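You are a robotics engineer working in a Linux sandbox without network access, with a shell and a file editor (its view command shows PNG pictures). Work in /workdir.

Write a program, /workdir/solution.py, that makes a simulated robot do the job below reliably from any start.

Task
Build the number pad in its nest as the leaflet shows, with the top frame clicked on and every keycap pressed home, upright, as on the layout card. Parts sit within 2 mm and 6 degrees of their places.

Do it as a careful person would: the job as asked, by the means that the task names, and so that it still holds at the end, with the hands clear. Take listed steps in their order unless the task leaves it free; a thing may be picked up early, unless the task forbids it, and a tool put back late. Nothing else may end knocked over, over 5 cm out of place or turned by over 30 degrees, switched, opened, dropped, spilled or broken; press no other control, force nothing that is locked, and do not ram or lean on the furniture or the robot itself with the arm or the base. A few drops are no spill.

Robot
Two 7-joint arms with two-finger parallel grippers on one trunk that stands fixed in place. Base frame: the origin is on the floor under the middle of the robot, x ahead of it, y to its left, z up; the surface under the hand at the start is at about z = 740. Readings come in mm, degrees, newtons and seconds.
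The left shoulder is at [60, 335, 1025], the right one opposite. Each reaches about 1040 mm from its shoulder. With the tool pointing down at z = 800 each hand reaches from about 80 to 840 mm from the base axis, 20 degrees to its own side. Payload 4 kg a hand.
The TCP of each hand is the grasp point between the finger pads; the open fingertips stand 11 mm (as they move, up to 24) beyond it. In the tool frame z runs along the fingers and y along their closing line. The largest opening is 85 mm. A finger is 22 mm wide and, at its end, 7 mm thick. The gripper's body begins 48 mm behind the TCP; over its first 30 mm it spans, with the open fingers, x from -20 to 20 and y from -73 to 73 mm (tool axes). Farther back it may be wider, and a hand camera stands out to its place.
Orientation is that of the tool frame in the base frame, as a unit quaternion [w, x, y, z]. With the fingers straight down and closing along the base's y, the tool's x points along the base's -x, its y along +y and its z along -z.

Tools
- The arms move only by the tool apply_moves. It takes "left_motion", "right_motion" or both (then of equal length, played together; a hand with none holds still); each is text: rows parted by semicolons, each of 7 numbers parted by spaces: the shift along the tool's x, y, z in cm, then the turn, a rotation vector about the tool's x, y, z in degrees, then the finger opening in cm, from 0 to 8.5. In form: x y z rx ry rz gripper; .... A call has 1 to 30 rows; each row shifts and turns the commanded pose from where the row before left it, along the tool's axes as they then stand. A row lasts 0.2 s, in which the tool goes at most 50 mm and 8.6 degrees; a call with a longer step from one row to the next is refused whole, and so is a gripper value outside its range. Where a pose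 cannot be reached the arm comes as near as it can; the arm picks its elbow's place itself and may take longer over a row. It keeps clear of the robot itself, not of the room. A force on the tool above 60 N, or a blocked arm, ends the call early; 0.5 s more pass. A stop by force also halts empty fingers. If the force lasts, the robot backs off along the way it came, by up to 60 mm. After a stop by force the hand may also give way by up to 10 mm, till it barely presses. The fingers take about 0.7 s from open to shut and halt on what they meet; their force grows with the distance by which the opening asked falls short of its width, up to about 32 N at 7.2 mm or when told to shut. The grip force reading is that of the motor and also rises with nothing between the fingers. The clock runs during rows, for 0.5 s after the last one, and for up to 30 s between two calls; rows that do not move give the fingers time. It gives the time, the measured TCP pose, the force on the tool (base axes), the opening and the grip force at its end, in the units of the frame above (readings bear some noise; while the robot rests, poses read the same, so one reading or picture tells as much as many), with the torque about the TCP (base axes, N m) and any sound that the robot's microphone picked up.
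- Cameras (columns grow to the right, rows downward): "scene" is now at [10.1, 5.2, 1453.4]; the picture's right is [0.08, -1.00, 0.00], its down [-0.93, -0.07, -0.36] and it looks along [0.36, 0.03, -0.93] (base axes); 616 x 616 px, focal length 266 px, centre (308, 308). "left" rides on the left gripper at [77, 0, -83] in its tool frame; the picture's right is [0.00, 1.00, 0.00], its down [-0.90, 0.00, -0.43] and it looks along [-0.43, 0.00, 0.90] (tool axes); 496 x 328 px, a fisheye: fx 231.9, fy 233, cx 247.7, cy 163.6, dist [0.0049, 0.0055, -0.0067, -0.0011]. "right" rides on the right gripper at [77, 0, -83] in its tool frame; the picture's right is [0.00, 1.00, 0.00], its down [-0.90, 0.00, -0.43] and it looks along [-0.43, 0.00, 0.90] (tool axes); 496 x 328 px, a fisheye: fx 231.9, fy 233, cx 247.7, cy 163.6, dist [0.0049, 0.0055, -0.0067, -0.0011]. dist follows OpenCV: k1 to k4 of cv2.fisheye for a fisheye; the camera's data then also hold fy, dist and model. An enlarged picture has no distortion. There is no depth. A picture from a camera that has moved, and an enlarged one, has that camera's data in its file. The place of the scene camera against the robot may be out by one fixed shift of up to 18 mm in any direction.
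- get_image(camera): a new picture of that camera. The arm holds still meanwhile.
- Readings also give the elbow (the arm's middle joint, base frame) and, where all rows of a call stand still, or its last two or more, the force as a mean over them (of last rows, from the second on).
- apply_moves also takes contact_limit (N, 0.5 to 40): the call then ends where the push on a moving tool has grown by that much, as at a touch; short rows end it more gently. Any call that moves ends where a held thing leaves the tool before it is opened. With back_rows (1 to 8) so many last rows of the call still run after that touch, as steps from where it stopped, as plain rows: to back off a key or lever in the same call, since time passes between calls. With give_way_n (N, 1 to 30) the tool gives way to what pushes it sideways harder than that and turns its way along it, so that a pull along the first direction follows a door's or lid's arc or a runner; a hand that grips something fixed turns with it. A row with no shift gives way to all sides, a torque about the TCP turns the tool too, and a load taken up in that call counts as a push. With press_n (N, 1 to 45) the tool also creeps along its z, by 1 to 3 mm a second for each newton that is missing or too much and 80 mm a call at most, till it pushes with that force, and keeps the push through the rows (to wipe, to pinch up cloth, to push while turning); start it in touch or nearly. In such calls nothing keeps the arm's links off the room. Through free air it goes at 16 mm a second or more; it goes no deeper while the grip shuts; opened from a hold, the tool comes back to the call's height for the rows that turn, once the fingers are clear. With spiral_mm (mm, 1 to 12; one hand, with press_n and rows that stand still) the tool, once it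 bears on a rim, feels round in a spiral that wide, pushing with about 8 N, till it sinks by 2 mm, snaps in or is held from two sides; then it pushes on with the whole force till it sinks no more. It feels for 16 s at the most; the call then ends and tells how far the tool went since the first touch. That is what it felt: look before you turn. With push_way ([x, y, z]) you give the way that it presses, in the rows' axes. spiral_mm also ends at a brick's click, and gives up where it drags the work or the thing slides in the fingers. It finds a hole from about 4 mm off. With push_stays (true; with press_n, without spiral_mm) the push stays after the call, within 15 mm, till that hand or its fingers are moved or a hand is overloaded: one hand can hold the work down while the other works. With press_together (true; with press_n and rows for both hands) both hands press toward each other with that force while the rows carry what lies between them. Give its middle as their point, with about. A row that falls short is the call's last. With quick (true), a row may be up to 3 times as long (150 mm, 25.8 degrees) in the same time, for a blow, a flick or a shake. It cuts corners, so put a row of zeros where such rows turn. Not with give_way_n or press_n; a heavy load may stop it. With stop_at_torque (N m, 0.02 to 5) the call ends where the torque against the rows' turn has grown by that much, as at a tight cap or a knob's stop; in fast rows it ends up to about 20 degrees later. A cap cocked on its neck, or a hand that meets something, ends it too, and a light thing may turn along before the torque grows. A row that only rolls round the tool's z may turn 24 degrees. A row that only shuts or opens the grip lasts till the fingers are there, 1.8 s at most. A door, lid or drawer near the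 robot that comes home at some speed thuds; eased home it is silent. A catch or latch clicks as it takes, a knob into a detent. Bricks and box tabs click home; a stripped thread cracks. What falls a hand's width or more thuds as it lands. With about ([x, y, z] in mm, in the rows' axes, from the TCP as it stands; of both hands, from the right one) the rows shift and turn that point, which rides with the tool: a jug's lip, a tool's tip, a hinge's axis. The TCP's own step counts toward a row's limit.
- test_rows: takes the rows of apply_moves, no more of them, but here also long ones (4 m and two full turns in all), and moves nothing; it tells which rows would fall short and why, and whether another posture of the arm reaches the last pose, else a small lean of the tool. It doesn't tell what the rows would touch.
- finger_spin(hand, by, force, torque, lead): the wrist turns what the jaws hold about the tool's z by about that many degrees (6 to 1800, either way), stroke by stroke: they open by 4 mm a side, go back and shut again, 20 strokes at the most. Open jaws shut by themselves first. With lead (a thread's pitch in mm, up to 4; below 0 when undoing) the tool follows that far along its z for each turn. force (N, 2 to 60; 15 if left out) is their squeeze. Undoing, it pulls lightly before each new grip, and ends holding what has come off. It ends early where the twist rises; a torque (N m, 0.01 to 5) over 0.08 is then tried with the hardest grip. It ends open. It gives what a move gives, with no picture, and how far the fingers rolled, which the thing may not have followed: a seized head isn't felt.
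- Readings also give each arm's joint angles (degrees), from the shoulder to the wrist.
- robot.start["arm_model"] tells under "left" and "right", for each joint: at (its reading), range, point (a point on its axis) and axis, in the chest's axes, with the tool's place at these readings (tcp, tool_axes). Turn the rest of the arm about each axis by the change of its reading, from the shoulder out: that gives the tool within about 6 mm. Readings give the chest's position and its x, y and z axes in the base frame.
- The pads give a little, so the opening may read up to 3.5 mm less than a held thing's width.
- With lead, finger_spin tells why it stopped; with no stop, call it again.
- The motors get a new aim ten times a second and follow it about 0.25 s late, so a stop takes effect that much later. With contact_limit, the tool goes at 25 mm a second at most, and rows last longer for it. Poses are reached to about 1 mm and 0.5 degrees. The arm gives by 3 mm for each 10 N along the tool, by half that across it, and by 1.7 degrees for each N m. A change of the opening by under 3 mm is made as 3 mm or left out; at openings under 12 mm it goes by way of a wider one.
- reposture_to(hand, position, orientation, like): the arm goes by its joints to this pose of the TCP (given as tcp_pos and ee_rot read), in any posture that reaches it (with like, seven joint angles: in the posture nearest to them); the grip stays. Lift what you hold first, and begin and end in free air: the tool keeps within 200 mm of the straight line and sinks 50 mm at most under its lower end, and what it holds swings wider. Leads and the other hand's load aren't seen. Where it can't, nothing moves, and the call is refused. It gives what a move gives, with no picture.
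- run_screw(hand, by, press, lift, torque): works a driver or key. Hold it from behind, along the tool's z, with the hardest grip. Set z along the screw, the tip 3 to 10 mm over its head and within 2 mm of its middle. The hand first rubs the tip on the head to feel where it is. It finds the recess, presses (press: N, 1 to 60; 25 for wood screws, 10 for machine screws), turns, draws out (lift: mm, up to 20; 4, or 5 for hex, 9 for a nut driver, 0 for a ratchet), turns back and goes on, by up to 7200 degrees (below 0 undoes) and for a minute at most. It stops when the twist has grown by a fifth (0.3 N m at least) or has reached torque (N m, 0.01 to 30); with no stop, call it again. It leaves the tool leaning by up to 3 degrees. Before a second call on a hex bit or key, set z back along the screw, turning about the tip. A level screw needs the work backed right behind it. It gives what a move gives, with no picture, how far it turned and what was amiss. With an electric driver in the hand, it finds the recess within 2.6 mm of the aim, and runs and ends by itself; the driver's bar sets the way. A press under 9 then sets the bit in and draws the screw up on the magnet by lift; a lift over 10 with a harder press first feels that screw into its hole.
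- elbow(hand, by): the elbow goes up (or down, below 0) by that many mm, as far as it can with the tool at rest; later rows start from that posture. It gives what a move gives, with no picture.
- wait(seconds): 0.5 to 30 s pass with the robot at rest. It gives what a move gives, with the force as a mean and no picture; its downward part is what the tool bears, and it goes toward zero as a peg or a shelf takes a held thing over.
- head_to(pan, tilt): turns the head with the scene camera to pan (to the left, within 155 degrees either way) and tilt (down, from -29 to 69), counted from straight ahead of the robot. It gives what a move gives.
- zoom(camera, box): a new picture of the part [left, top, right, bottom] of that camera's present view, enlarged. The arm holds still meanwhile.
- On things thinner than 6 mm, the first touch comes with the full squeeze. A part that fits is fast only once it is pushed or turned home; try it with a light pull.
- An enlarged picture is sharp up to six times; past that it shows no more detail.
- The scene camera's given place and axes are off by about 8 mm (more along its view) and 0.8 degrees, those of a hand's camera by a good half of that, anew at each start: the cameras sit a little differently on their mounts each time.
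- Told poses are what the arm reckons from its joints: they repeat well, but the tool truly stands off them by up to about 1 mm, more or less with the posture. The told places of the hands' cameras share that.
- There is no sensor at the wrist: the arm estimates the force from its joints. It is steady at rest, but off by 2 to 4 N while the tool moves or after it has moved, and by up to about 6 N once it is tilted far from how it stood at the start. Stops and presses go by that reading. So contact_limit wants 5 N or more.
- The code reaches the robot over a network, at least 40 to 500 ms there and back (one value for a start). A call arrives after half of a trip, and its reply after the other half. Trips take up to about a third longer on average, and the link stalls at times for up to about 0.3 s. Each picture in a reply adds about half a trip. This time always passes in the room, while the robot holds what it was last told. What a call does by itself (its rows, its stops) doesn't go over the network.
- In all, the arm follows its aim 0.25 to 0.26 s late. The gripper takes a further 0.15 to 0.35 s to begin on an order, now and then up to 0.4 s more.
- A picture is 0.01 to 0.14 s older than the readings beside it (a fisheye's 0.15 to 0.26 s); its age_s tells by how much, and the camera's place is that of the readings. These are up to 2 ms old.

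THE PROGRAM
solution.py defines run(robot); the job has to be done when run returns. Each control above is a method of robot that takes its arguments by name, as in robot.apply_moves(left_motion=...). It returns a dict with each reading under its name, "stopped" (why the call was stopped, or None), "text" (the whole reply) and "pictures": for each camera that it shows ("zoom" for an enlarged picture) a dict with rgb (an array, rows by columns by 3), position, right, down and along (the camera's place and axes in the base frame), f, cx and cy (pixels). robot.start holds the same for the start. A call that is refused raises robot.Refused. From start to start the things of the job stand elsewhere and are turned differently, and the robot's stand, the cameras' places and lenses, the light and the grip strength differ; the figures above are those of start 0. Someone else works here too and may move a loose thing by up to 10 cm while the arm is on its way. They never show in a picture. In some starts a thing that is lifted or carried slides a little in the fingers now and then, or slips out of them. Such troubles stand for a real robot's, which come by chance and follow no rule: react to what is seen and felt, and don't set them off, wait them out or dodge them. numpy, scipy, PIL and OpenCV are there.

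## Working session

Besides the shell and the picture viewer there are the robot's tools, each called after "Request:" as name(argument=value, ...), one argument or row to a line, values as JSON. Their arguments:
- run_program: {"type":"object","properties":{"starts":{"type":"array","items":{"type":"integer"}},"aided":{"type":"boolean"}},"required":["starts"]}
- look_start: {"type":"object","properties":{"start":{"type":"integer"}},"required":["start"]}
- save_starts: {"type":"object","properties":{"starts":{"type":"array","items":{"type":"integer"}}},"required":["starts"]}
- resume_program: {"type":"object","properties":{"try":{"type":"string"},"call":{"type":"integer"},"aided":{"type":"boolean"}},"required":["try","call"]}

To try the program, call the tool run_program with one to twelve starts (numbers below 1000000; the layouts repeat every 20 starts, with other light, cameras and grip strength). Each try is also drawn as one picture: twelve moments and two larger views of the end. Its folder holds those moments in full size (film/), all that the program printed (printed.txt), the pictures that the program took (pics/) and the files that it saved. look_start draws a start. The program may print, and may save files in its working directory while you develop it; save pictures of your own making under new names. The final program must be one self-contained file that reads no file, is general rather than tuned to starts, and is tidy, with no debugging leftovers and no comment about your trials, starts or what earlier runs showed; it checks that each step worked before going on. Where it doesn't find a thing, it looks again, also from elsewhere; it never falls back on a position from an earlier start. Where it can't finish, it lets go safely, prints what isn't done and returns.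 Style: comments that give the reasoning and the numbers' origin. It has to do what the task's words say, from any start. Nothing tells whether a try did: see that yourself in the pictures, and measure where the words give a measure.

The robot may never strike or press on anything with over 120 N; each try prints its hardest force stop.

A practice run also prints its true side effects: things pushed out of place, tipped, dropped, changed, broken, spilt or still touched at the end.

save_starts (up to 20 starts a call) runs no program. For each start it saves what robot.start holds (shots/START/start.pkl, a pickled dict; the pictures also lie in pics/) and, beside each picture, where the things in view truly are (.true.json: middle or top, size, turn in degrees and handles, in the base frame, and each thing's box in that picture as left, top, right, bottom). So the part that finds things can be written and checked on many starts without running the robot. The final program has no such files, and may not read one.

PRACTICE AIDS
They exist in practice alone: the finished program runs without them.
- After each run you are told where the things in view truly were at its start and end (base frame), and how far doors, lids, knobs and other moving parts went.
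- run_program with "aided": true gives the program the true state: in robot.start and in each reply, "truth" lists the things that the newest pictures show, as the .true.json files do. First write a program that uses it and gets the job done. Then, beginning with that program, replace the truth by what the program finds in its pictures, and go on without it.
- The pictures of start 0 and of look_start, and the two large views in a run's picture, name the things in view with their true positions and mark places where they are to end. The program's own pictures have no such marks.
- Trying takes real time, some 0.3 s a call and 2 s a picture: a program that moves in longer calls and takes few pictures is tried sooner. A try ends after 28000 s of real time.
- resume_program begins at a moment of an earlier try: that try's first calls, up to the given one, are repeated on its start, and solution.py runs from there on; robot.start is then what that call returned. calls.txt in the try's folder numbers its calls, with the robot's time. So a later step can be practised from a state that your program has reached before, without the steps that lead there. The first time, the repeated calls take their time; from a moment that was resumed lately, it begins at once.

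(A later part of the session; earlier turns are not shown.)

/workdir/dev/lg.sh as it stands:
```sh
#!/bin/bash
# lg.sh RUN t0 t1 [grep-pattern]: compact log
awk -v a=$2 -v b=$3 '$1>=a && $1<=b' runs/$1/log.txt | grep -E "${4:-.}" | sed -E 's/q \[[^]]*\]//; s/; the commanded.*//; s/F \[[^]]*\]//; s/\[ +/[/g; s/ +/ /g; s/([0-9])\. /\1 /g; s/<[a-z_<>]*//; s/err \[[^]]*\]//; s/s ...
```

```bash
cd /workdir; W=190 dev/lg.sh 037_start215 436 480 | sed 's/q \[[^]]*\]//' | cut -c1-230 | head -40; grep "PIC" runs/037_start215/log.txt | awk '$1>436 && $1<475'
```

```text
 436.7 r go [393.2 -24.7 834.6] yaw -90  open 0.0/36N 
 436.7 RET in_holes {'2'}  #64
 437.6 r go [393.1 -24.4 808.3] yaw -90  open 0.0/36N 
 440.1 r press [392.9 -24.6 803.7] yaw -90 open 0.0/35N heard: snap
 440.9 r press [392.8 -24.4 817.4] yaw -90  open 0.0/36N 
 441.7 r rise [392.6 -24.3 826.2] yaw -90  open 0.0/36N 
 441.7 RET press True 
 441.7 RET fit_key True 
 441.7 == fit_key 3
 443.9 r go [474 61.9 825.2] yaw -115  open 29.9/0N 
 443.9 CAPS 0.1s 3 w 0 1.00 [474.1 61.2 0 ] #65
 445.2 r go [473.9 61.3 795 ] yaw -115  open 29.9/0N 
 447.0 r lower [474 61.3 776.3] yaw -115  open 29.9/0N 
 448.2 r set_grip [474.5 61.2 777.5] yaw -116 open 13.9/0N 
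 449.5 r set_grip [474.5 61.2 777.5] yaw -116 open 10.7/0N 
 451.1 r set_grip [474 61.4 777 ] yaw -116 open 7.5/0N 
 452.5 r set_grip [474 61.5 777.1] yaw -116 open 5.5/0N 
 452.5 PRINT key 3: it is not in the fingers
 453.5 r rise [474.3 60.9 826.3] yaw -116  open 5.5/0N 
 453.5 == fit_key 3
 456.9 r park [399.4 -449.5 1001.6] yaw -45  open 5.5/0N 
 456.9 CAPS 0.0s  #67
 456.9 CAPS 0.2s 3 w 0 1.20 [573.9 71.2 0 ]; DEL r 0 1.09 [571.2 -80.5 -0 ] #68
 456.9 CAPS 0.0s  #69
 456.9 CAPS 0.3s 0 w 0 1.20 [518.9 -215.3 0 ]; DEL r 0 1.03 [571.2 -80.6 -0 ]; ENT g 0 0.88 [554 -126.1 -0 ] #70
 461.4 l go [573.1 70.3 825.1] yaw -27  open 29.9/0N 
 461.4 CAPS 0.2s 3 w 0 1.22 [573.2 69.6 0 ] #71
 462.6 l go [572.9 68.8 795.8] yaw -26  open 29.9/0N 
 464.4 l lower [573.4 69.6 777.5] yaw -26  open 29.9/0N 
 465.5 l set_grip [573.4 69.6 777.5] yaw -26 open 15.9/7N 
 467.1 l rise [573.3 69.6 826.7] yaw -26  open 15.9/7N 
 469.1 l travel [393.2 -43.4 826.2] yaw 0  open 15.9/7N 
 470.2 l go [393.2 -44.2 815.3] yaw 0  open 15.9/7N 
 470.2 FIT insert 0.93 [392.86 -44.6 795.55 0.03 -1.1 1.16] d [0.18 -0.47 -0.16 0.2 -1.21 -0.85] #72
 470.2 FIT refit_nest 0.85 [410.29 -25.1 739.97 -0.05 0.04 0.22] d [0.18 0.03 -0.13 -0.05 0.04 -0.02]
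 471.4 l go [394.2 -43.6 809.2] yaw -1  open 15.9/7N 
 473.3 l lower [394.1 -44.1 804.7] yaw -1  open 15.9/7N 
 474.1 l insert [394.2 -44.1 804.8] yaw -1  open 15.9/8N 
 475.1 l set_grip [394.2 -44.5 804.5] yaw -1 open 24.4/0N 
 476.3 l insert [393.9 -43.9 817.3] yaw -1  open 24.4/0N 
 436.7 PIC 64 right in_holes<fit_key<_run_code
 443.9 PIC 65 right view_cap<approach<fit_key
 456.9 PIC 66 scene overview<survey<fit_key
 456.9 PIC 67 scene overview<scene_views<survey
 456.9 PIC 68 scene overview<scene_views<survey
 456.9 PIC 69 scene overview<scene_views<survey
 456.9 PIC 70 scene overview<scene_views<survey
 461.4 PIC 71 left view_cap<approach<fit_key
 470.2 PIC 72 left insert<fit_key<_run_code
```

Request:
run_program(
  starts=[201,203,204,206,207,209,211,212,213,214,216,217],
)

```text
start 201: the program ran to its end; ended at 476 s after 347 calls; force stops 0; side effects: none; picture: runs/038_start201/film.png
truly, at the start (base frame, mm): green membrane middle [425.0, 309.0, 757.0], turned -66.0 degrees; blue dome sheet middle [461.0, 229.0, 759.0], turned -66.0 degrees; top frame middle [389.0, 389.0, 761.0], turned -66.0 degrees; seven keycap middle [310.0, 73.0, 749.0], turned -122.0 degrees; eight keycap middle [497.0, -45.0, 749.0], turned -29.0 degrees; nine keycap middle [288.0, 226.0, 749.0], turned 60.0 degrees; four keycap middle [448.0, -294.0, 749.0], turned -67.0 degrees; five keycap middle [522.0, 5.0, 749.0], turned 54.0 degrees; six keycap middle [272.0, 132.0, 749.0], turned 106.0 degrees; one keycap middle [360.0, -23.0, 749.0], turned -118.0 degrees; two keycap middle [539.0, 93.0, 749.0], turned 151.0 degrees; three keycap middle [285.0, -70.0, 749.0], turned 16.0 degrees; zero keycap middle [536.0, 44.0, 749.0], turned 71.0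 degrees; delete keycap middle [319.0, -301.0, 749.0], turned -62.0 degrees; enter keycap middle [504.0, -199.0, 749.0], turned -56.0 degrees; key layout card middle [664.0, -204.0, 873.0], turned -107.0 degrees
truly, at the end (base frame, mm): green membrane middle [411.0, 76.0, 755.0], turned -90.0 degrees; blue dome sheet middle [411.0, 76.0, 758.0], turned -90.0 degrees; top frame middle [410.0, 76.0, 766.0], turned -90.0 degrees; seven keycap middle [431.0, 95.0, 772.0], turned -90.0 degrees; eight keycap middle [431.0, 76.0, 772.0], turned -90.0 degrees; nine keycap middle [431.0, 57.0, 772.0], turned -90.0 degrees; four keycap middle [412.0, 95.0, 772.0], turned -91.0 degrees; five keycap middle [412.0, 76.0, 772.0], turned -91.0 degrees; six keycap middle [412.0, 57.0, 772.0], turned -90.0 degrees; one keycap middle [393.0, 95.0, 772.0], turned -90.0 degrees; two keycap middle [393.0, 76.0, 772.0], turned -90.0 degrees; three keycap middle [393.0, 57.0, 772.0], turned -90.0 degrees; zero keycap middle [374.0, 95.0, 772.0], turned -90.0 degrees; delete keycap middle [374.0, 76.0, 772.0], turned -90.0 degrees; enter keycap middle [374.0, 57.0, 772.0], turned -90.0 degrees; blue dome box middle [375.0, -520.0, 748.0], turned -90.0 degrees
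key DEL: it is not in the fingers
The number pad is built.

start 203: the program ran to its end; ended at 580 s after 371 calls; force stops 0; side effects: none; picture: runs/038_start203/film.png
truly, at the start (base frame, mm): green membrane middle [576.0, 240.0, 757.0], turned -81.0 degrees; blue dome sheet middle [590.0, 153.0, 759.0], turned -81.0 degrees; top frame middle [563.0, 327.0, 761.0], turned -81.0 degrees; seven keycap middle [623.0, -132.0, 749.0], turned 145.0 degrees; eight keycap middle [342.0, -336.0, 749.0], turned 143.0 degrees; nine keycap middle [478.0, 94.0, 749.0], turned -180.0 degrees; four keycap middle [574.0, -125.0, 749.0], turned 12.0 degrees; five keycap middle [480.0, -376.0, 749.0], turned -135.0 degrees; six keycap middle [433.0, 100.0, 749.0], turned 34.0 degrees; one keycap middle [347.0, -279.0, 749.0], turned 93.0 degrees; two keycap middle [370.0, 37.0, 749.0], turned -118.0 degrees; three keycap middle [620.0, -184.0, 749.0], turned 134.0 degrees; zero keycap middle [618.0, 44.0, 749.0], turned 65.0 degrees; delete keycap middle [395.0, -23.0, 749.0], turned 1.0 degrees; enter keycap middle [621.0, -7.0, 749.0], turned -150.0 degrees; keycap carrier middle [510.0, -240.0, 745.0], turned -90.0 degrees
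truly, at the end (base frame, mm): green membrane middle [511.0, -24.0, 755.0], turned -89.0 degrees; blue dome sheet middle [510.0, -25.0, 758.0], turned -90.0 degrees; top frame middle [510.0, -24.0, 766.0], turned -90.0 degrees; seven keycap middle [531.0, -5.0, 772.0], turned -90.0 degrees; eight keycap middle [531.0, -24.0, 772.0], turned -91.0 degrees; nine keycap middle [531.0, -43.0, 772.0], turned -89.0 degrees; four keycap middle [512.0, -5.0, 772.0], turned -90.0 degrees; five keycap middle [512.0, -24.0, 772.0], turned -90.0 degrees; six keycap middle [512.0, -43.0, 772.0], turned -90.0 degrees; one keycap middle [493.0, -5.0, 772.0], turned -90.0 degrees; two keycap middle [493.0, -24.0, 772.0], turned -88.0 degrees; three keycap middle [493.0, -43.0, 772.0], turned -90.0 degrees; zero keycap middle [474.0, -5.0, 772.0], turned -90.0 degrees; delete keycap middle [474.0, -24.0, 772.0], turned -90.0 degrees; enter keycap middle [474.0, -43.0, 772.0], turned -90.0 degrees; blue plug middle [359.0, 577.0, 746.0], turned -180.0 degrees
key 4: not where it was
The number pad is built.

start 204: the program ran to its end; ended at 500 s after 347 calls; force stops 0; side effects: none; picture: runs/038_start204/film.png
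truly, at the start (base frame, mm): green membrane middle [415.0, 297.0, 757.0], turned -78.0 degrees; blue dome sheet middle [432.0, 211.0, 759.0], turned -78.0 degrees; top frame middle [397.0, 383.0, 761.0], turned -78.0 degrees; seven keycap middle [536.0, -24.0, 749.0], turned 124.0 degrees; eight keycap middle [519.0, -262.0, 749.0], turned 39.0 degrees; nine keycap middle [585.0, -14.0, 749.0], turned 38.0 degrees; four keycap middle [265.0, -169.0, 749.0], turned -46.0 degrees; five keycap middle [239.0, 39.0, 749.0], turned 166.0 degrees; six keycap middle [243.0, 86.0, 749.0], turned -133.0 degrees; one keycap middle [402.0, -276.0, 749.0], turned 19.0 degrees; two keycap middle [214.0, -119.0, 749.0], turned 14.0 degrees; three keycap middle [307.0, 59.0, 749.0], turned 10.0 degrees; zero keycap middle [526.0, -111.0, 749.0], turned -33.0 degrees; delete keycap middle [250.0, -76.0, 749.0], turned 179.0 degrees; enter keycap middle [295.0, -302.0, 749.0], turned -127.0 degrees; key layout card middle [679.0, -183.0, 873.0], turned -102.0 degrees
truly, at the end (base frame, mm): green membrane middle [411.0, 75.0, 755.0], turned -90.0 degrees; blue dome sheet middle [410.0, 76.0, 758.0], turned -90.0 degrees; top frame middle [410.0, 76.0, 766.0], turned -90.0 degrees; seven keycap middle [431.0, 95.0, 772.0], turned -90.0 degrees; eight keycap middle [431.0, 76.0, 772.0], turned -89.0 degrees; nine keycap middle [431.0, 57.0, 772.0], turned -92.0 degrees; four keycap middle [412.0, 95.0, 772.0], turned -89.0 degrees; five keycap middle [412.0, 76.0, 772.0], turned -89.0 degrees; six keycap middle [412.0, 57.0, 772.0], turned -89.0 degrees; one keycap middle [393.0, 95.0, 772.0], turned -89.0 degrees; two keycap middle [393.0, 76.0, 772.0], turned -91.0 degrees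; three keycap middle [393.0, 57.0, 772.0], turned -90.0 degrees; zero keycap middle [374.0, 95.0, 772.0], turned -90.0 degrees; delete keycap middle [374.0, 76.0, 772.0], turned -89.0 degrees; enter keycap middle [374.0, 57.0, 772.0], turned -91.0 degrees; blue dome box middle [375.0, -520.0, 748.0], turned -90.0 degrees
The number pad is built.

start 206: the program ran to its end; ended at 614 s after 375 calls; force stops 0; side effects: none; picture: runs/038_start206/film.png
truly, at the start (base frame, mm): green membrane middle [468.0, 198.0, 757.0], turned -93.0 degrees; blue dome sheet middle [464.0, 110.0, 759.0], turned -93.0 degrees; top frame middle [472.0, 286.0, 761.0], turned -93.0 degrees; seven keycap middle [315.0, -208.0, 749.0], turned 39.0 degrees; eight keycap middle [311.0, -143.0, 749.0], turned 83.0 degrees; nine keycap middle [297.0, -279.0, 749.0], turned -157.0 degrees; four keycap middle [304.0, -56.0, 749.0], turned 131.0 degrees; five keycap middle [562.0, -63.0, 749.0], turned 142.0 degrees; six keycap middle [282.0, 69.0, 749.0], turned 166.0 degrees; one keycap middle [375.0, -207.0, 749.0], turned 171.0 degrees; two keycap middle [285.0, -383.0, 749.0], turned 143.0 degrees; three keycap middle [567.0, 10.0, 749.0], turned 110.0 degrees; zero keycap middle [524.0, 28.0, 749.0], turned 36.0 degrees; delete keycap middle [569.0, -262.0, 749.0], turned -136.0 degrees; enter keycap middle [533.0, -177.0, 749.0], turned 148.0 degrees; parts rest middle [468.0, 198.0, 748.0], turned -93.0 degrees
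truly, at the end (base frame, mm): green membrane middle [461.0, -74.0, 755.0], turned -90.0 degrees; blue dome sheet middle [460.0, -74.0, 758.0], turned -90.0 degrees; top frame middle [461.0, -74.0, 766.0], turned -90.0 degrees; seven keycap middle [481.0, -55.0, 772.0], turned -89.0 degrees; eight keycap middle [481.0, -74.0, 772.0], turned -90.0 degrees; nine keycap middle [481.0, -93.0, 772.0], turned -90.0 degrees; four keycap middle [462.0, -55.0, 772.0], turned -90.0 degrees; five keycap middle [462.0, -74.0, 772.0], turned -89.0 degrees; six keycap middle [462.0, -93.0, 772.0], turned -90.0 degrees; one keycap middle [443.0, -55.0, 772.0], turned -90.0 degrees; two keycap middle [443.0, -74.0, 772.0], turned -89.0 degrees; three keycap middle [443.0, -93.0, 772.0], turned -90.0 degrees; zero keycap middle [424.0, -55.0, 772.0], turned -90.0 degrees; delete keycap middle [424.0, -74.0, 772.0], turned -91.0 degrees; enter keycap middle [424.0, -93.0, 772.0], turned -90.0 degrees; yellow plug middle [403.0, 562.0, 746.0], turned -180.0 degrees
The number pad is built.

start 207: the program ran to its end; ended at 480 s after 344 calls; force stops 0; side effects: none; picture: runs/038_start207/film.png
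truly, at the start (base frame, mm): green membrane middle [431.0, 246.0, 757.0], turned -95.0 degrees; blue dome sheet middle [424.0, 159.0, 759.0], turned -95.0 degrees; top frame middle [438.0, 334.0, 761.0], turned -95.0 degrees; seven keycap middle [610.0, 59.0, 749.0], turned 14.0 degrees; eight keycap middle [364.0, -114.0, 749.0], turned 16.0 degrees; nine keycap middle [643.0, -149.0, 749.0], turned -127.0 degrees; four keycap middle [376.0, 10.0, 749.0], turned 65.0 degrees; five keycap middle [377.0, -223.0, 749.0], turned -146.0 degrees; six keycap middle [575.0, -120.0, 749.0], turned -95.0 degrees; one keycap middle [419.0, -233.0, 749.0], turned -54.0 degrees; two keycap middle [563.0, 148.0, 749.0], turned -30.0 degrees; three keycap middle [615.0, -97.0, 749.0], turned 138.0 degrees; zero keycap middle [403.0, -55.0, 749.0], turned 51.0 degrees; delete keycap middle [441.0, -124.0, 749.0], turned 127.0 degrees; enter keycap middle [632.0, 20.0, 749.0], turned -123.0 degrees; keycap carrier middle [510.0, -240.0, 745.0], turned -90.0 degrees
truly, at the end (base frame, mm): green membrane middle [511.0, -24.0, 755.0], turned -90.0 degrees; blue dome sheet middle [510.0, -24.0, 758.0], turned -90.0 degrees; top frame middle [511.0, -24.0, 766.0], turned -90.0 degrees; seven keycap middle [531.0, -5.0, 772.0], turned -91.0 degrees; eight keycap middle [531.0, -24.0, 772.0], turned -91.0 degrees; nine keycap middle [531.0, -43.0, 772.0], turned -90.0 degrees; four keycap middle [512.0, -5.0, 772.0], turned -92.0 degrees; five keycap middle [512.0, -24.0, 772.0], turned -90.0 degrees; six keycap middle [512.0, -43.0, 772.0], turned -89.0 degrees; one keycap middle [493.0, -5.0, 772.0], turned -90.0 degrees; two keycap middle [493.0, -24.0, 772.0], turned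 -89.0 degrees; three keycap middle [493.0, -43.0, 772.0], turned -90.0 degrees; zero keycap middle [474.0, -5.0, 772.0], turned -89.0 degrees; delete keycap middle [474.0, -24.0, 772.0], turned -91.0 degrees; enter keycap middle [474.0, -43.0, 772.0], turned -91.0 degrees; blue plug middle [359.0, 577.0, 746.0], turned -180.0 degrees
The number pad is built.

start 209: the program ran to its end; ended at 519 s after 347 calls; force stops 0; side effects: none; picture: runs/038_start209/film.png
truly, at the start (base frame, mm): green membrane middle [343.0, 176.0, 757.0], turned -71.0 degrees; blue dome sheet middle [371.0, 93.0, 759.0], turned -71.0 degrees; top frame middle [314.0, 259.0, 761.0], turned -71.0 degrees; seven keycap middle [348.0, -153.0, 749.0], turned 13.0 degrees; eight keycap middle [436.0, -401.0, 749.0], turned 78.0 degrees; nine keycap middle [545.0, 47.0, 749.0], turned -113.0 degrees; four keycap middle [476.0, 33.0, 749.0], turned -7.0 degrees; five keycap middle [283.0, -261.0, 749.0], turned 118.0 degrees; six keycap middle [347.0, -67.0, 749.0], turned 73.0 degrees; one keycap middle [597.0, -160.0, 749.0], turned 107.0 degrees; two keycap middle [578.0, -450.0, 749.0], turned -28.0 degrees; three keycap middle [291.0, -86.0, 749.0], turned -11.0 degrees; zero keycap middle [544.0, -184.0, 749.0], turned 33.0 degrees; delete keycap middle [572.0, -306.0, 749.0], turned 90.0 degrees; enter keycap middle [352.0, -376.0, 749.0], turned -58.0 degrees; leaflet middle [729.0, 91.0, 873.0], turned -89.0 degrees
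truly, at the end (base frame, mm): green membrane middle [461.0, -74.0, 755.0], turned -90.0 degrees; blue dome sheet middle [460.0, -74.0, 758.0], turned -90.0 degrees; top frame middle [460.0, -74.0, 766.0], turned -90.0 degrees; seven keycap middle [481.0, -55.0, 772.0], turned -90.0 degrees; eight keycap middle [481.0, -74.0, 772.0], turned -90.0 degrees; nine keycap middle [481.0, -93.0, 772.0], turned -89.0 degrees; four keycap middle [462.0, -55.0, 772.0], turned -90.0 degrees; five keycap middle [462.0, -74.0, 772.0], turned -90.0 degrees; six keycap middle [462.0, -93.0, 772.0], turned -90.0 degrees; one keycap middle [443.0, -55.0, 772.0], turned -91.0 degrees; two keycap middle [443.0, -74.0, 772.0], turned -90.0 degrees; three keycap middle [443.0, -93.0, 772.0], turned -90.0 degrees; zero keycap middle [424.0, -55.0, 772.0], turned -91.0 degrees; delete keycap middle [424.0, -74.0, 772.0], turned -91.0 degrees; enter keycap middle [424.0, -93.0, 772.0], turned -90.0 degrees; yellow plug middle [403.0, 562.0, 746.0], turned -180.0 degrees
The number pad is built.

start 211: the program ran to its end; ended at 643 s after 366 calls; force stops 0; side effects: none; picture: runs/038_start211/film.png
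truly, at the start (base frame, mm): green membrane middle [514.0, 320.0, 757.0], turned -90.0 degrees; blue dome sheet middle [514.0, 232.0, 759.0], turned -90.0 degrees; top frame middle [514.0, 408.0, 761.0], turned -90.0 degrees; seven keycap middle [563.0, -8.0, 749.0], turned -70.0 degrees; eight keycap middle [426.0, 203.0, 749.0], turned -15.0 degrees; nine keycap middle [457.0, -316.0, 749.0], turned 138.0 degrees; four keycap middle [608.0, -279.0, 749.0], turned -44.0 degrees; five keycap middle [400.0, -293.0, 749.0], turned 54.0 degrees; six keycap middle [326.0, -42.0, 749.0], turned 64.0 degrees; one keycap middle [520.0, -27.0, 749.0], turned 68.0 degrees; two keycap middle [631.0, -169.0, 749.0], turned -4.0 degrees; three keycap middle [378.0, 44.0, 749.0], turned -101.0 degrees; zero keycap middle [388.0, -60.0, 749.0], turned 56.0 degrees; delete keycap middle [601.0, -79.0, 749.0], turned -96.0 degrees; enter keycap middle [634.0, -121.0, 749.0], turned 128.0 degrees; keycap carrier middle [510.0, -140.0, 745.0], turned -90.0 degrees
truly, at the end (base frame, mm): green membrane middle [510.0, 76.0, 755.0], turned -90.0 degrees; blue dome sheet middle [510.0, 76.0, 758.0], turned -90.0 degrees; top frame middle [510.0, 76.0, 766.0], turned -90.0 degrees; seven keycap middle [531.0, 95.0, 772.0], turned -90.0 degrees; eight keycap middle [531.0, 76.0, 772.0], turned -88.0 degrees; nine keycap middle [531.0, 57.0, 772.0], turned -90.0 degrees; four keycap middle [512.0, 95.0, 772.0], turned -89.0 degrees; five keycap middle [512.0, 76.0, 772.0], turned -90.0 degrees; six keycap middle [512.0, 57.0, 772.0], turned -90.0 degrees; one keycap middle [493.0, 95.0, 772.0], turned -90.0 degrees; two keycap middle [493.0, 76.0, 772.0], turned -90.0 degrees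; three keycap middle [493.0, 57.0, 772.0], turned -90.0 degrees; zero keycap middle [474.0, 95.0, 772.0], turned -90.0 degrees; delete keycap middle [474.0, 76.0, 772.0], turned -89.0 degrees; enter keycap middle [474.0, 57.0, 772.0], turned -90.0 degrees; yellow connector box middle [390.0, -520.0, 748.0], turned -87.0 degrees
the green membrane: it is not in the fingers
key DEL: it is not in the fingers
The number pad is built.

start 212: the program ran to its end; ended at 537 s after 366 calls; force stops 0; side effects: none; picture: runs/038_start212/film.png
truly, at the start (base frame, mm): green membrane middle [488.0, 312.0, 757.0], turned -105.0 degrees; blue dome sheet middle [466.0, 227.0, 759.0], turned -105.0 degrees; top frame middle [511.0, 397.0, 761.0], turned -105.0 degrees; seven keycap middle [638.0, -64.0, 749.0], turned 23.0 degrees; eight keycap middle [631.0, 75.0, 749.0], turned 168.0 degrees; nine keycap middle [383.0, 11.0, 749.0], turned -12.0 degrees; four keycap middle [603.0, -158.0, 749.0], turned 135.0 degrees; five keycap middle [560.0, -291.0, 749.0], turned 3.0 degrees; six keycap middle [391.0, -50.0, 749.0], turned -1.0 degrees; one keycap middle [605.0, 180.0, 749.0], turned -36.0 degrees; two keycap middle [587.0, -110.0, 749.0], turned 134.0 degrees; three keycap middle [498.0, -253.0, 749.0], turned 39.0 degrees; zero keycap middle [359.0, -116.0, 749.0], turned 24.0 degrees; delete keycap middle [333.0, -67.0, 749.0], turned -116.0 degrees; enter keycap middle [402.0, -257.0, 749.0], turned -102.0 degrees; keycap carrier middle [510.0, -140.0, 745.0], turned -90.0 degrees
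truly, at the end (base frame, mm): green membrane middle [510.0, 76.0, 755.0], turned -90.0 degrees; blue dome sheet middle [510.0, 75.0, 758.0], turned -90.0 degrees; top frame middle [510.0, 76.0, 766.0], turned -90.0 degrees; seven keycap middle [531.0, 95.0, 772.0], turned -90.0 degrees; eight keycap middle [531.0, 76.0, 772.0], turned -90.0 degrees; nine keycap middle [531.0, 57.0, 772.0], turned -90.0 degrees; four keycap middle [512.0, 95.0, 772.0], turned -90.0 degrees; five keycap middle [512.0, 76.0, 772.0], turned -90.0 degrees; six keycap middle [512.0, 57.0, 772.0], turned -89.0 degrees; one keycap middle [493.0, 95.0, 772.0], turned -90.0 degrees; two keycap middle [493.0, 76.0, 772.0], turned -90.0 degrees; three keycap middle [493.0, 57.0, 772.0], turned -90.0 degrees; zero keycap middle [474.0, 95.0, 772.0], turned -91.0 degrees; delete keycap middle [474.0, 76.0, 772.0], turned -90.0 degrees; enter keycap middle [474.0, 57.0, 772.0], turned -91.0 degrees; yellow connector box middle [390.0, -520.0, 748.0], turned -87.0 degrees
key 8: not where it was
The number pad is built.

start 213: the program ran to its end; ended at 490 s after 330 calls; force stops 0; side effects: none; picture: runs/038_start213/film.png
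truly, at the start (base frame, mm): green membrane middle [549.0, 235.0, 757.0], turned -59.0 degrees; blue dome sheet middle [594.0, 160.0, 759.0], turned -59.0 degrees; top frame middle [503.0, 311.0, 761.0], turned -59.0 degrees; seven keycap middle [609.0, -119.0, 749.0], turned -133.0 degrees; eight keycap middle [335.0, -17.0, 749.0], turned 42.0 degrees; nine keycap middle [622.0, -180.0, 749.0], turned 105.0 degrees; four keycap middle [384.0, -249.0, 749.0], turned -174.0 degrees; five keycap middle [386.0, -43.0, 749.0], turned 91.0 degrees; six keycap middle [673.0, -35.0, 749.0], turned 121.0 degrees; one keycap middle [626.0, -225.0, 749.0], turned -109.0 degrees; two keycap middle [359.0, 69.0, 749.0], turned 102.0 degrees; three keycap middle [462.0, -378.0, 749.0], turned -23.0 degrees; zero keycap middle [624.0, -265.0, 749.0], turned -78.0 degrees; delete keycap middle [446.0, 69.0, 749.0], turned -155.0 degrees; enter keycap middle [608.0, -314.0, 749.0], turned -117.0 degrees; keycap carrier middle [510.0, -240.0, 745.0], turned -90.0 degrees
truly, at the end (base frame, mm): green membrane middle [510.0, -24.0, 755.0], turned -90.0 degrees; blue dome sheet middle [510.0, -25.0, 758.0], turned -90.0 degrees; top frame middle [510.0, -24.0, 766.0], turned -90.0 degrees; seven keycap middle [531.0, -5.0, 772.0], turned -91.0 degrees; eight keycap middle [531.0, -24.0, 772.0], turned -89.0 degrees; nine keycap middle [531.0, -43.0, 772.0], turned -89.0 degrees; four keycap middle [512.0, -5.0, 772.0], turned -91.0 degrees; five keycap middle [512.0, -24.0, 772.0], turned -90.0 degrees; six keycap middle [512.0, -43.0, 772.0], turned -89.0 degrees; one keycap middle [493.0, -5.0, 772.0], turned -91.0 degrees; two keycap middle [493.0, -24.0, 772.0], turned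 -89.0 degrees; three keycap middle [493.0, -43.0, 772.0], turned -91.0 degrees; zero keycap middle [474.0, -5.0, 772.0], turned -90.0 degrees; delete keycap middle [474.0, -24.0, 772.0], turned -91.0 degrees; enter keycap middle [474.0, -43.0, 772.0], turned -91.0 degrees; blue plug middle [359.0, 577.0, 746.0], turned -180.0 degrees
The number pad is built.

start 214: the program ran to its end; ended at 470 s after 351 calls; force stops 0; side effects: none; picture: runs/038_start214/film.png
truly, at the start (base frame, mm): green membrane middle [471.0, 240.0, 757.0], turned -94.0 degrees; blue dome sheet middle [465.0, 152.0, 759.0], turned -94.0 degrees; top frame middle [477.0, 328.0, 761.0], turned -94.0 degrees; seven keycap middle [555.0, -196.0, 749.0], turned 99.0 degrees; eight keycap middle [323.0, -68.0, 749.0], turned -86.0 degrees; nine keycap middle [334.0, 62.0, 749.0], turned -55.0 degrees; four keycap middle [546.0, 46.0, 749.0], turned 160.0 degrees; five keycap middle [304.0, -118.0, 749.0], turned 51.0 degrees; six keycap middle [476.0, -356.0, 749.0], turned -54.0 degrees; one keycap middle [435.0, -132.0, 749.0], turned 135.0 degrees; two keycap middle [563.0, -5.0, 749.0], turned 105.0 degrees; three keycap middle [573.0, -94.0, 749.0], turned -11.0 degrees; zero keycap middle [516.0, -117.0, 749.0], turned 145.0 degrees; delete keycap middle [385.0, -119.0, 749.0], turned 24.0 degrees; enter keycap middle [314.0, -188.0, 749.0], turned -115.0 degrees; keycap carrier middle [460.0, -240.0, 745.0], turned -90.0 degrees
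truly, at the end (base frame, mm): green membrane middle [461.0, -25.0, 755.0], turned -90.0 degrees; blue dome sheet middle [461.0, -25.0, 758.0], turned -90.0 degrees; top frame middle [460.0, -24.0, 766.0], turned -90.0 degrees; seven keycap middle [481.0, -5.0, 772.0], turned -89.0 degrees; eight keycap middle [481.0, -24.0, 772.0], turned -91.0 degrees; nine keycap middle [481.0, -43.0, 772.0], turned -89.0 degrees; four keycap middle [462.0, -5.0, 772.0], turned -90.0 degrees; five keycap middle [462.0, -24.0, 772.0], turned -90.0 degrees; six keycap middle [462.0, -43.0, 772.0], turned -90.0 degrees; one keycap middle [443.0, -5.0, 772.0], turned -89.0 degrees; two keycap middle [443.0, -24.0, 772.0], turned -90.0 degrees; three keycap middle [443.0, -43.0, 772.0], turned -90.0 degrees; zero keycap middle [424.0, -5.0, 772.0], turned -90.0 degrees; delete keycap middle [424.0, -24.0, 772.0], turned -91.0 degrees; enter keycap middle [424.0, -43.0, 772.0], turned -90.0 degrees; blue plug middle [309.0, 577.0, 746.0], turned -180.0 degrees
key 7: not where it was
The number pad is built.

start 216: the program ran to its end; ended at 746 s after 484 calls; force stops 0; side effects: none; picture: runs/038_start216/film.png
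truly, at the start (base frame, mm): green membrane middle [445.0, 199.0, 757.0], turned -88.0 degrees; blue dome sheet middle [448.0, 111.0, 759.0], turned -88.0 degrees; top frame middle [443.0, 287.0, 761.0], turned -88.0 degrees; seven keycap middle [528.0, -18.0, 749.0], turned -178.0 degrees; eight keycap middle [251.0, -271.0, 749.0], turned 156.0 degrees; nine keycap middle [369.0, 28.0, 749.0], turned -121.0 degrees; four keycap middle [253.0, -318.0, 749.0], turned 152.0 degrees; five keycap middle [473.0, -169.0, 749.0], turned 42.0 degrees; six keycap middle [297.0, -268.0, 749.0], turned -34.0 degrees; one keycap middle [385.0, -158.0, 749.0], turned 136.0 degrees; two keycap middle [375.0, -430.0, 749.0], turned -134.0 degrees; three keycap middle [543.0, 88.0, 749.0], turned 64.0 degrees; zero keycap middle [285.0, -124.0, 749.0], turned -150.0 degrees; delete keycap middle [518.0, -77.0, 749.0], turned 59.0 degrees; enter keycap middle [617.0, -180.0, 749.0], turned -84.0 degrees; key layout card middle [645.0, -325.0, 873.0], turned -86.0 degrees
truly, at the end (base frame, mm): green membrane middle [411.0, -74.0, 755.0], turned -90.0 degrees; blue dome sheet middle [410.0, -74.0, 758.0], turned -90.0 degrees; top frame middle [411.0, -74.0, 766.0], turned -90.0 degrees; seven keycap middle [431.0, -55.0, 772.0], turned -89.0 degrees; eight keycap middle [431.0, -74.0, 772.0], turned -90.0 degrees; nine keycap middle [431.0, -93.0, 772.0], turned -91.0 degrees; four keycap middle [412.0, -55.0, 772.0], turned -90.0 degrees; five keycap middle [412.0, -74.0, 772.0], turned -90.0 degrees; six keycap middle [412.0, -93.0, 772.0], turned -91.0 degrees; one keycap middle [393.0, -55.0, 772.0], turned -89.0 degrees; two keycap middle [393.0, -74.0, 772.0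], turned -90.0 degrees; three keycap middle [393.0, -93.0, 772.0], turned -91.0 degrees; zero keycap middle [374.0, -55.0, 772.0], turned -89.0 degrees; delete keycap middle [374.0, -74.0, 772.0], turned -91.0 degrees; enter keycap middle [374.0, -93.0, 772.0], turned -90.0 degrees; yellow plug middle [353.0, 562.0, 746.0], turned -180.0 degrees
key 8: it is not in the fingers
key 4: it is not in the fingers
key 4: it is not in the fingers
The number pad is built.

start 217: the program ran to its end; ended at 470 s after 351 calls; force stops 0; side effects: none; picture: runs/038_start217/film.png
truly, at the start (base frame, mm): green membrane middle [483.0, 330.0, 757.0], turned -99.0 degrees; blue dome sheet middle [469.0, 243.0, 759.0], turned -99.0 degrees; top frame middle [496.0, 417.0, 761.0], turned -99.0 degrees; seven keycap middle [619.0, -87.0, 749.0], turned -153.0 degrees; eight keycap middle [620.0, -273.0, 749.0], turned 114.0 degrees; nine keycap middle [622.0, -3.0, 749.0], turned 104.0 degrees; four keycap middle [364.0, 102.0, 749.0], turned 94.0 degrees; five keycap middle [427.0, -27.0, 749.0], turned 151.0 degrees; six keycap middle [598.0, 47.0, 749.0], turned -139.0 degrees; one keycap middle [418.0, -204.0, 749.0], turned -101.0 degrees; two keycap middle [611.0, -142.0, 749.0], turned 123.0 degrees; three keycap middle [413.0, 149.0, 749.0], turned -131.0 degrees; zero keycap middle [556.0, -16.0, 749.0], turned -49.0 degrees; delete keycap middle [404.0, 22.0, 749.0], turned -59.0 degrees; enter keycap middle [584.0, 192.0, 749.0], turned 62.0 degrees; keycap carrier middle [510.0, -140.0, 745.0], turned -90.0 degrees
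truly, at the end (base frame, mm): green membrane middle [511.0, 74.0, 755.0], turned -90.0 degrees; blue dome sheet middle [510.0, 75.0, 758.0], turned -90.0 degrees; top frame middle [510.0, 75.0, 766.0], turned -90.0 degrees; seven keycap middle [531.0, 94.0, 772.0], turned -90.0 degrees; eight keycap middle [531.0, 75.0, 772.0], turned -91.0 degrees; nine keycap middle [531.0, 56.0, 772.0], turned -90.0 degrees; four keycap middle [512.0, 94.0, 772.0], turned -90.0 degrees; five keycap middle [512.0, 75.0, 772.0], turned -90.0 degrees; six keycap middle [512.0, 56.0, 772.0], turned -89.0 degrees; one keycap middle [493.0, 94.0, 772.0], turned -90.0 degrees; two keycap middle [493.0, 75.0, 772.0], turned -90.0 degrees; three keycap middle [493.0, 56.0, 772.0], turned -90.0 degrees; zero keycap middle [474.0, 94.0, 772.0], turned -91.0 degrees; delete keycap middle [474.0, 75.0, 772.0], turned -90.0 degrees; enter keycap middle [474.0, 56.0, 772.0], turned -91.0 degrees; yellow connector box middle [390.0, -520.0, 748.0], turned -87.0 degrees
key ENT: not where it was
The number pad is built.
```

```bash
cd /workdir && ls && wc -l src/*.py && awk 'length>120 {print FILENAME": "FNR}' src/*.py; cat build.sh
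```

```text
__pycache__
build.sh
dev
mont.py
pics
runs
shots
solution.py
src
start0
   19 src/00_head.py
   71 src/10_geometry.py
  234 src/30_vision.py
  197 src/40_parts.py
  245 src/50_robot.py
   90 src/60_mat.py
  841 src/70_job.py
 1697 total
#!/bin/bash
cd /workdir; cat src/*.py > solution.py; [ "$1" = dev ] && cat dev/hooks.py $2 >> solution.py; python3 -m py_compile solution.py && wc -l solution.py
```

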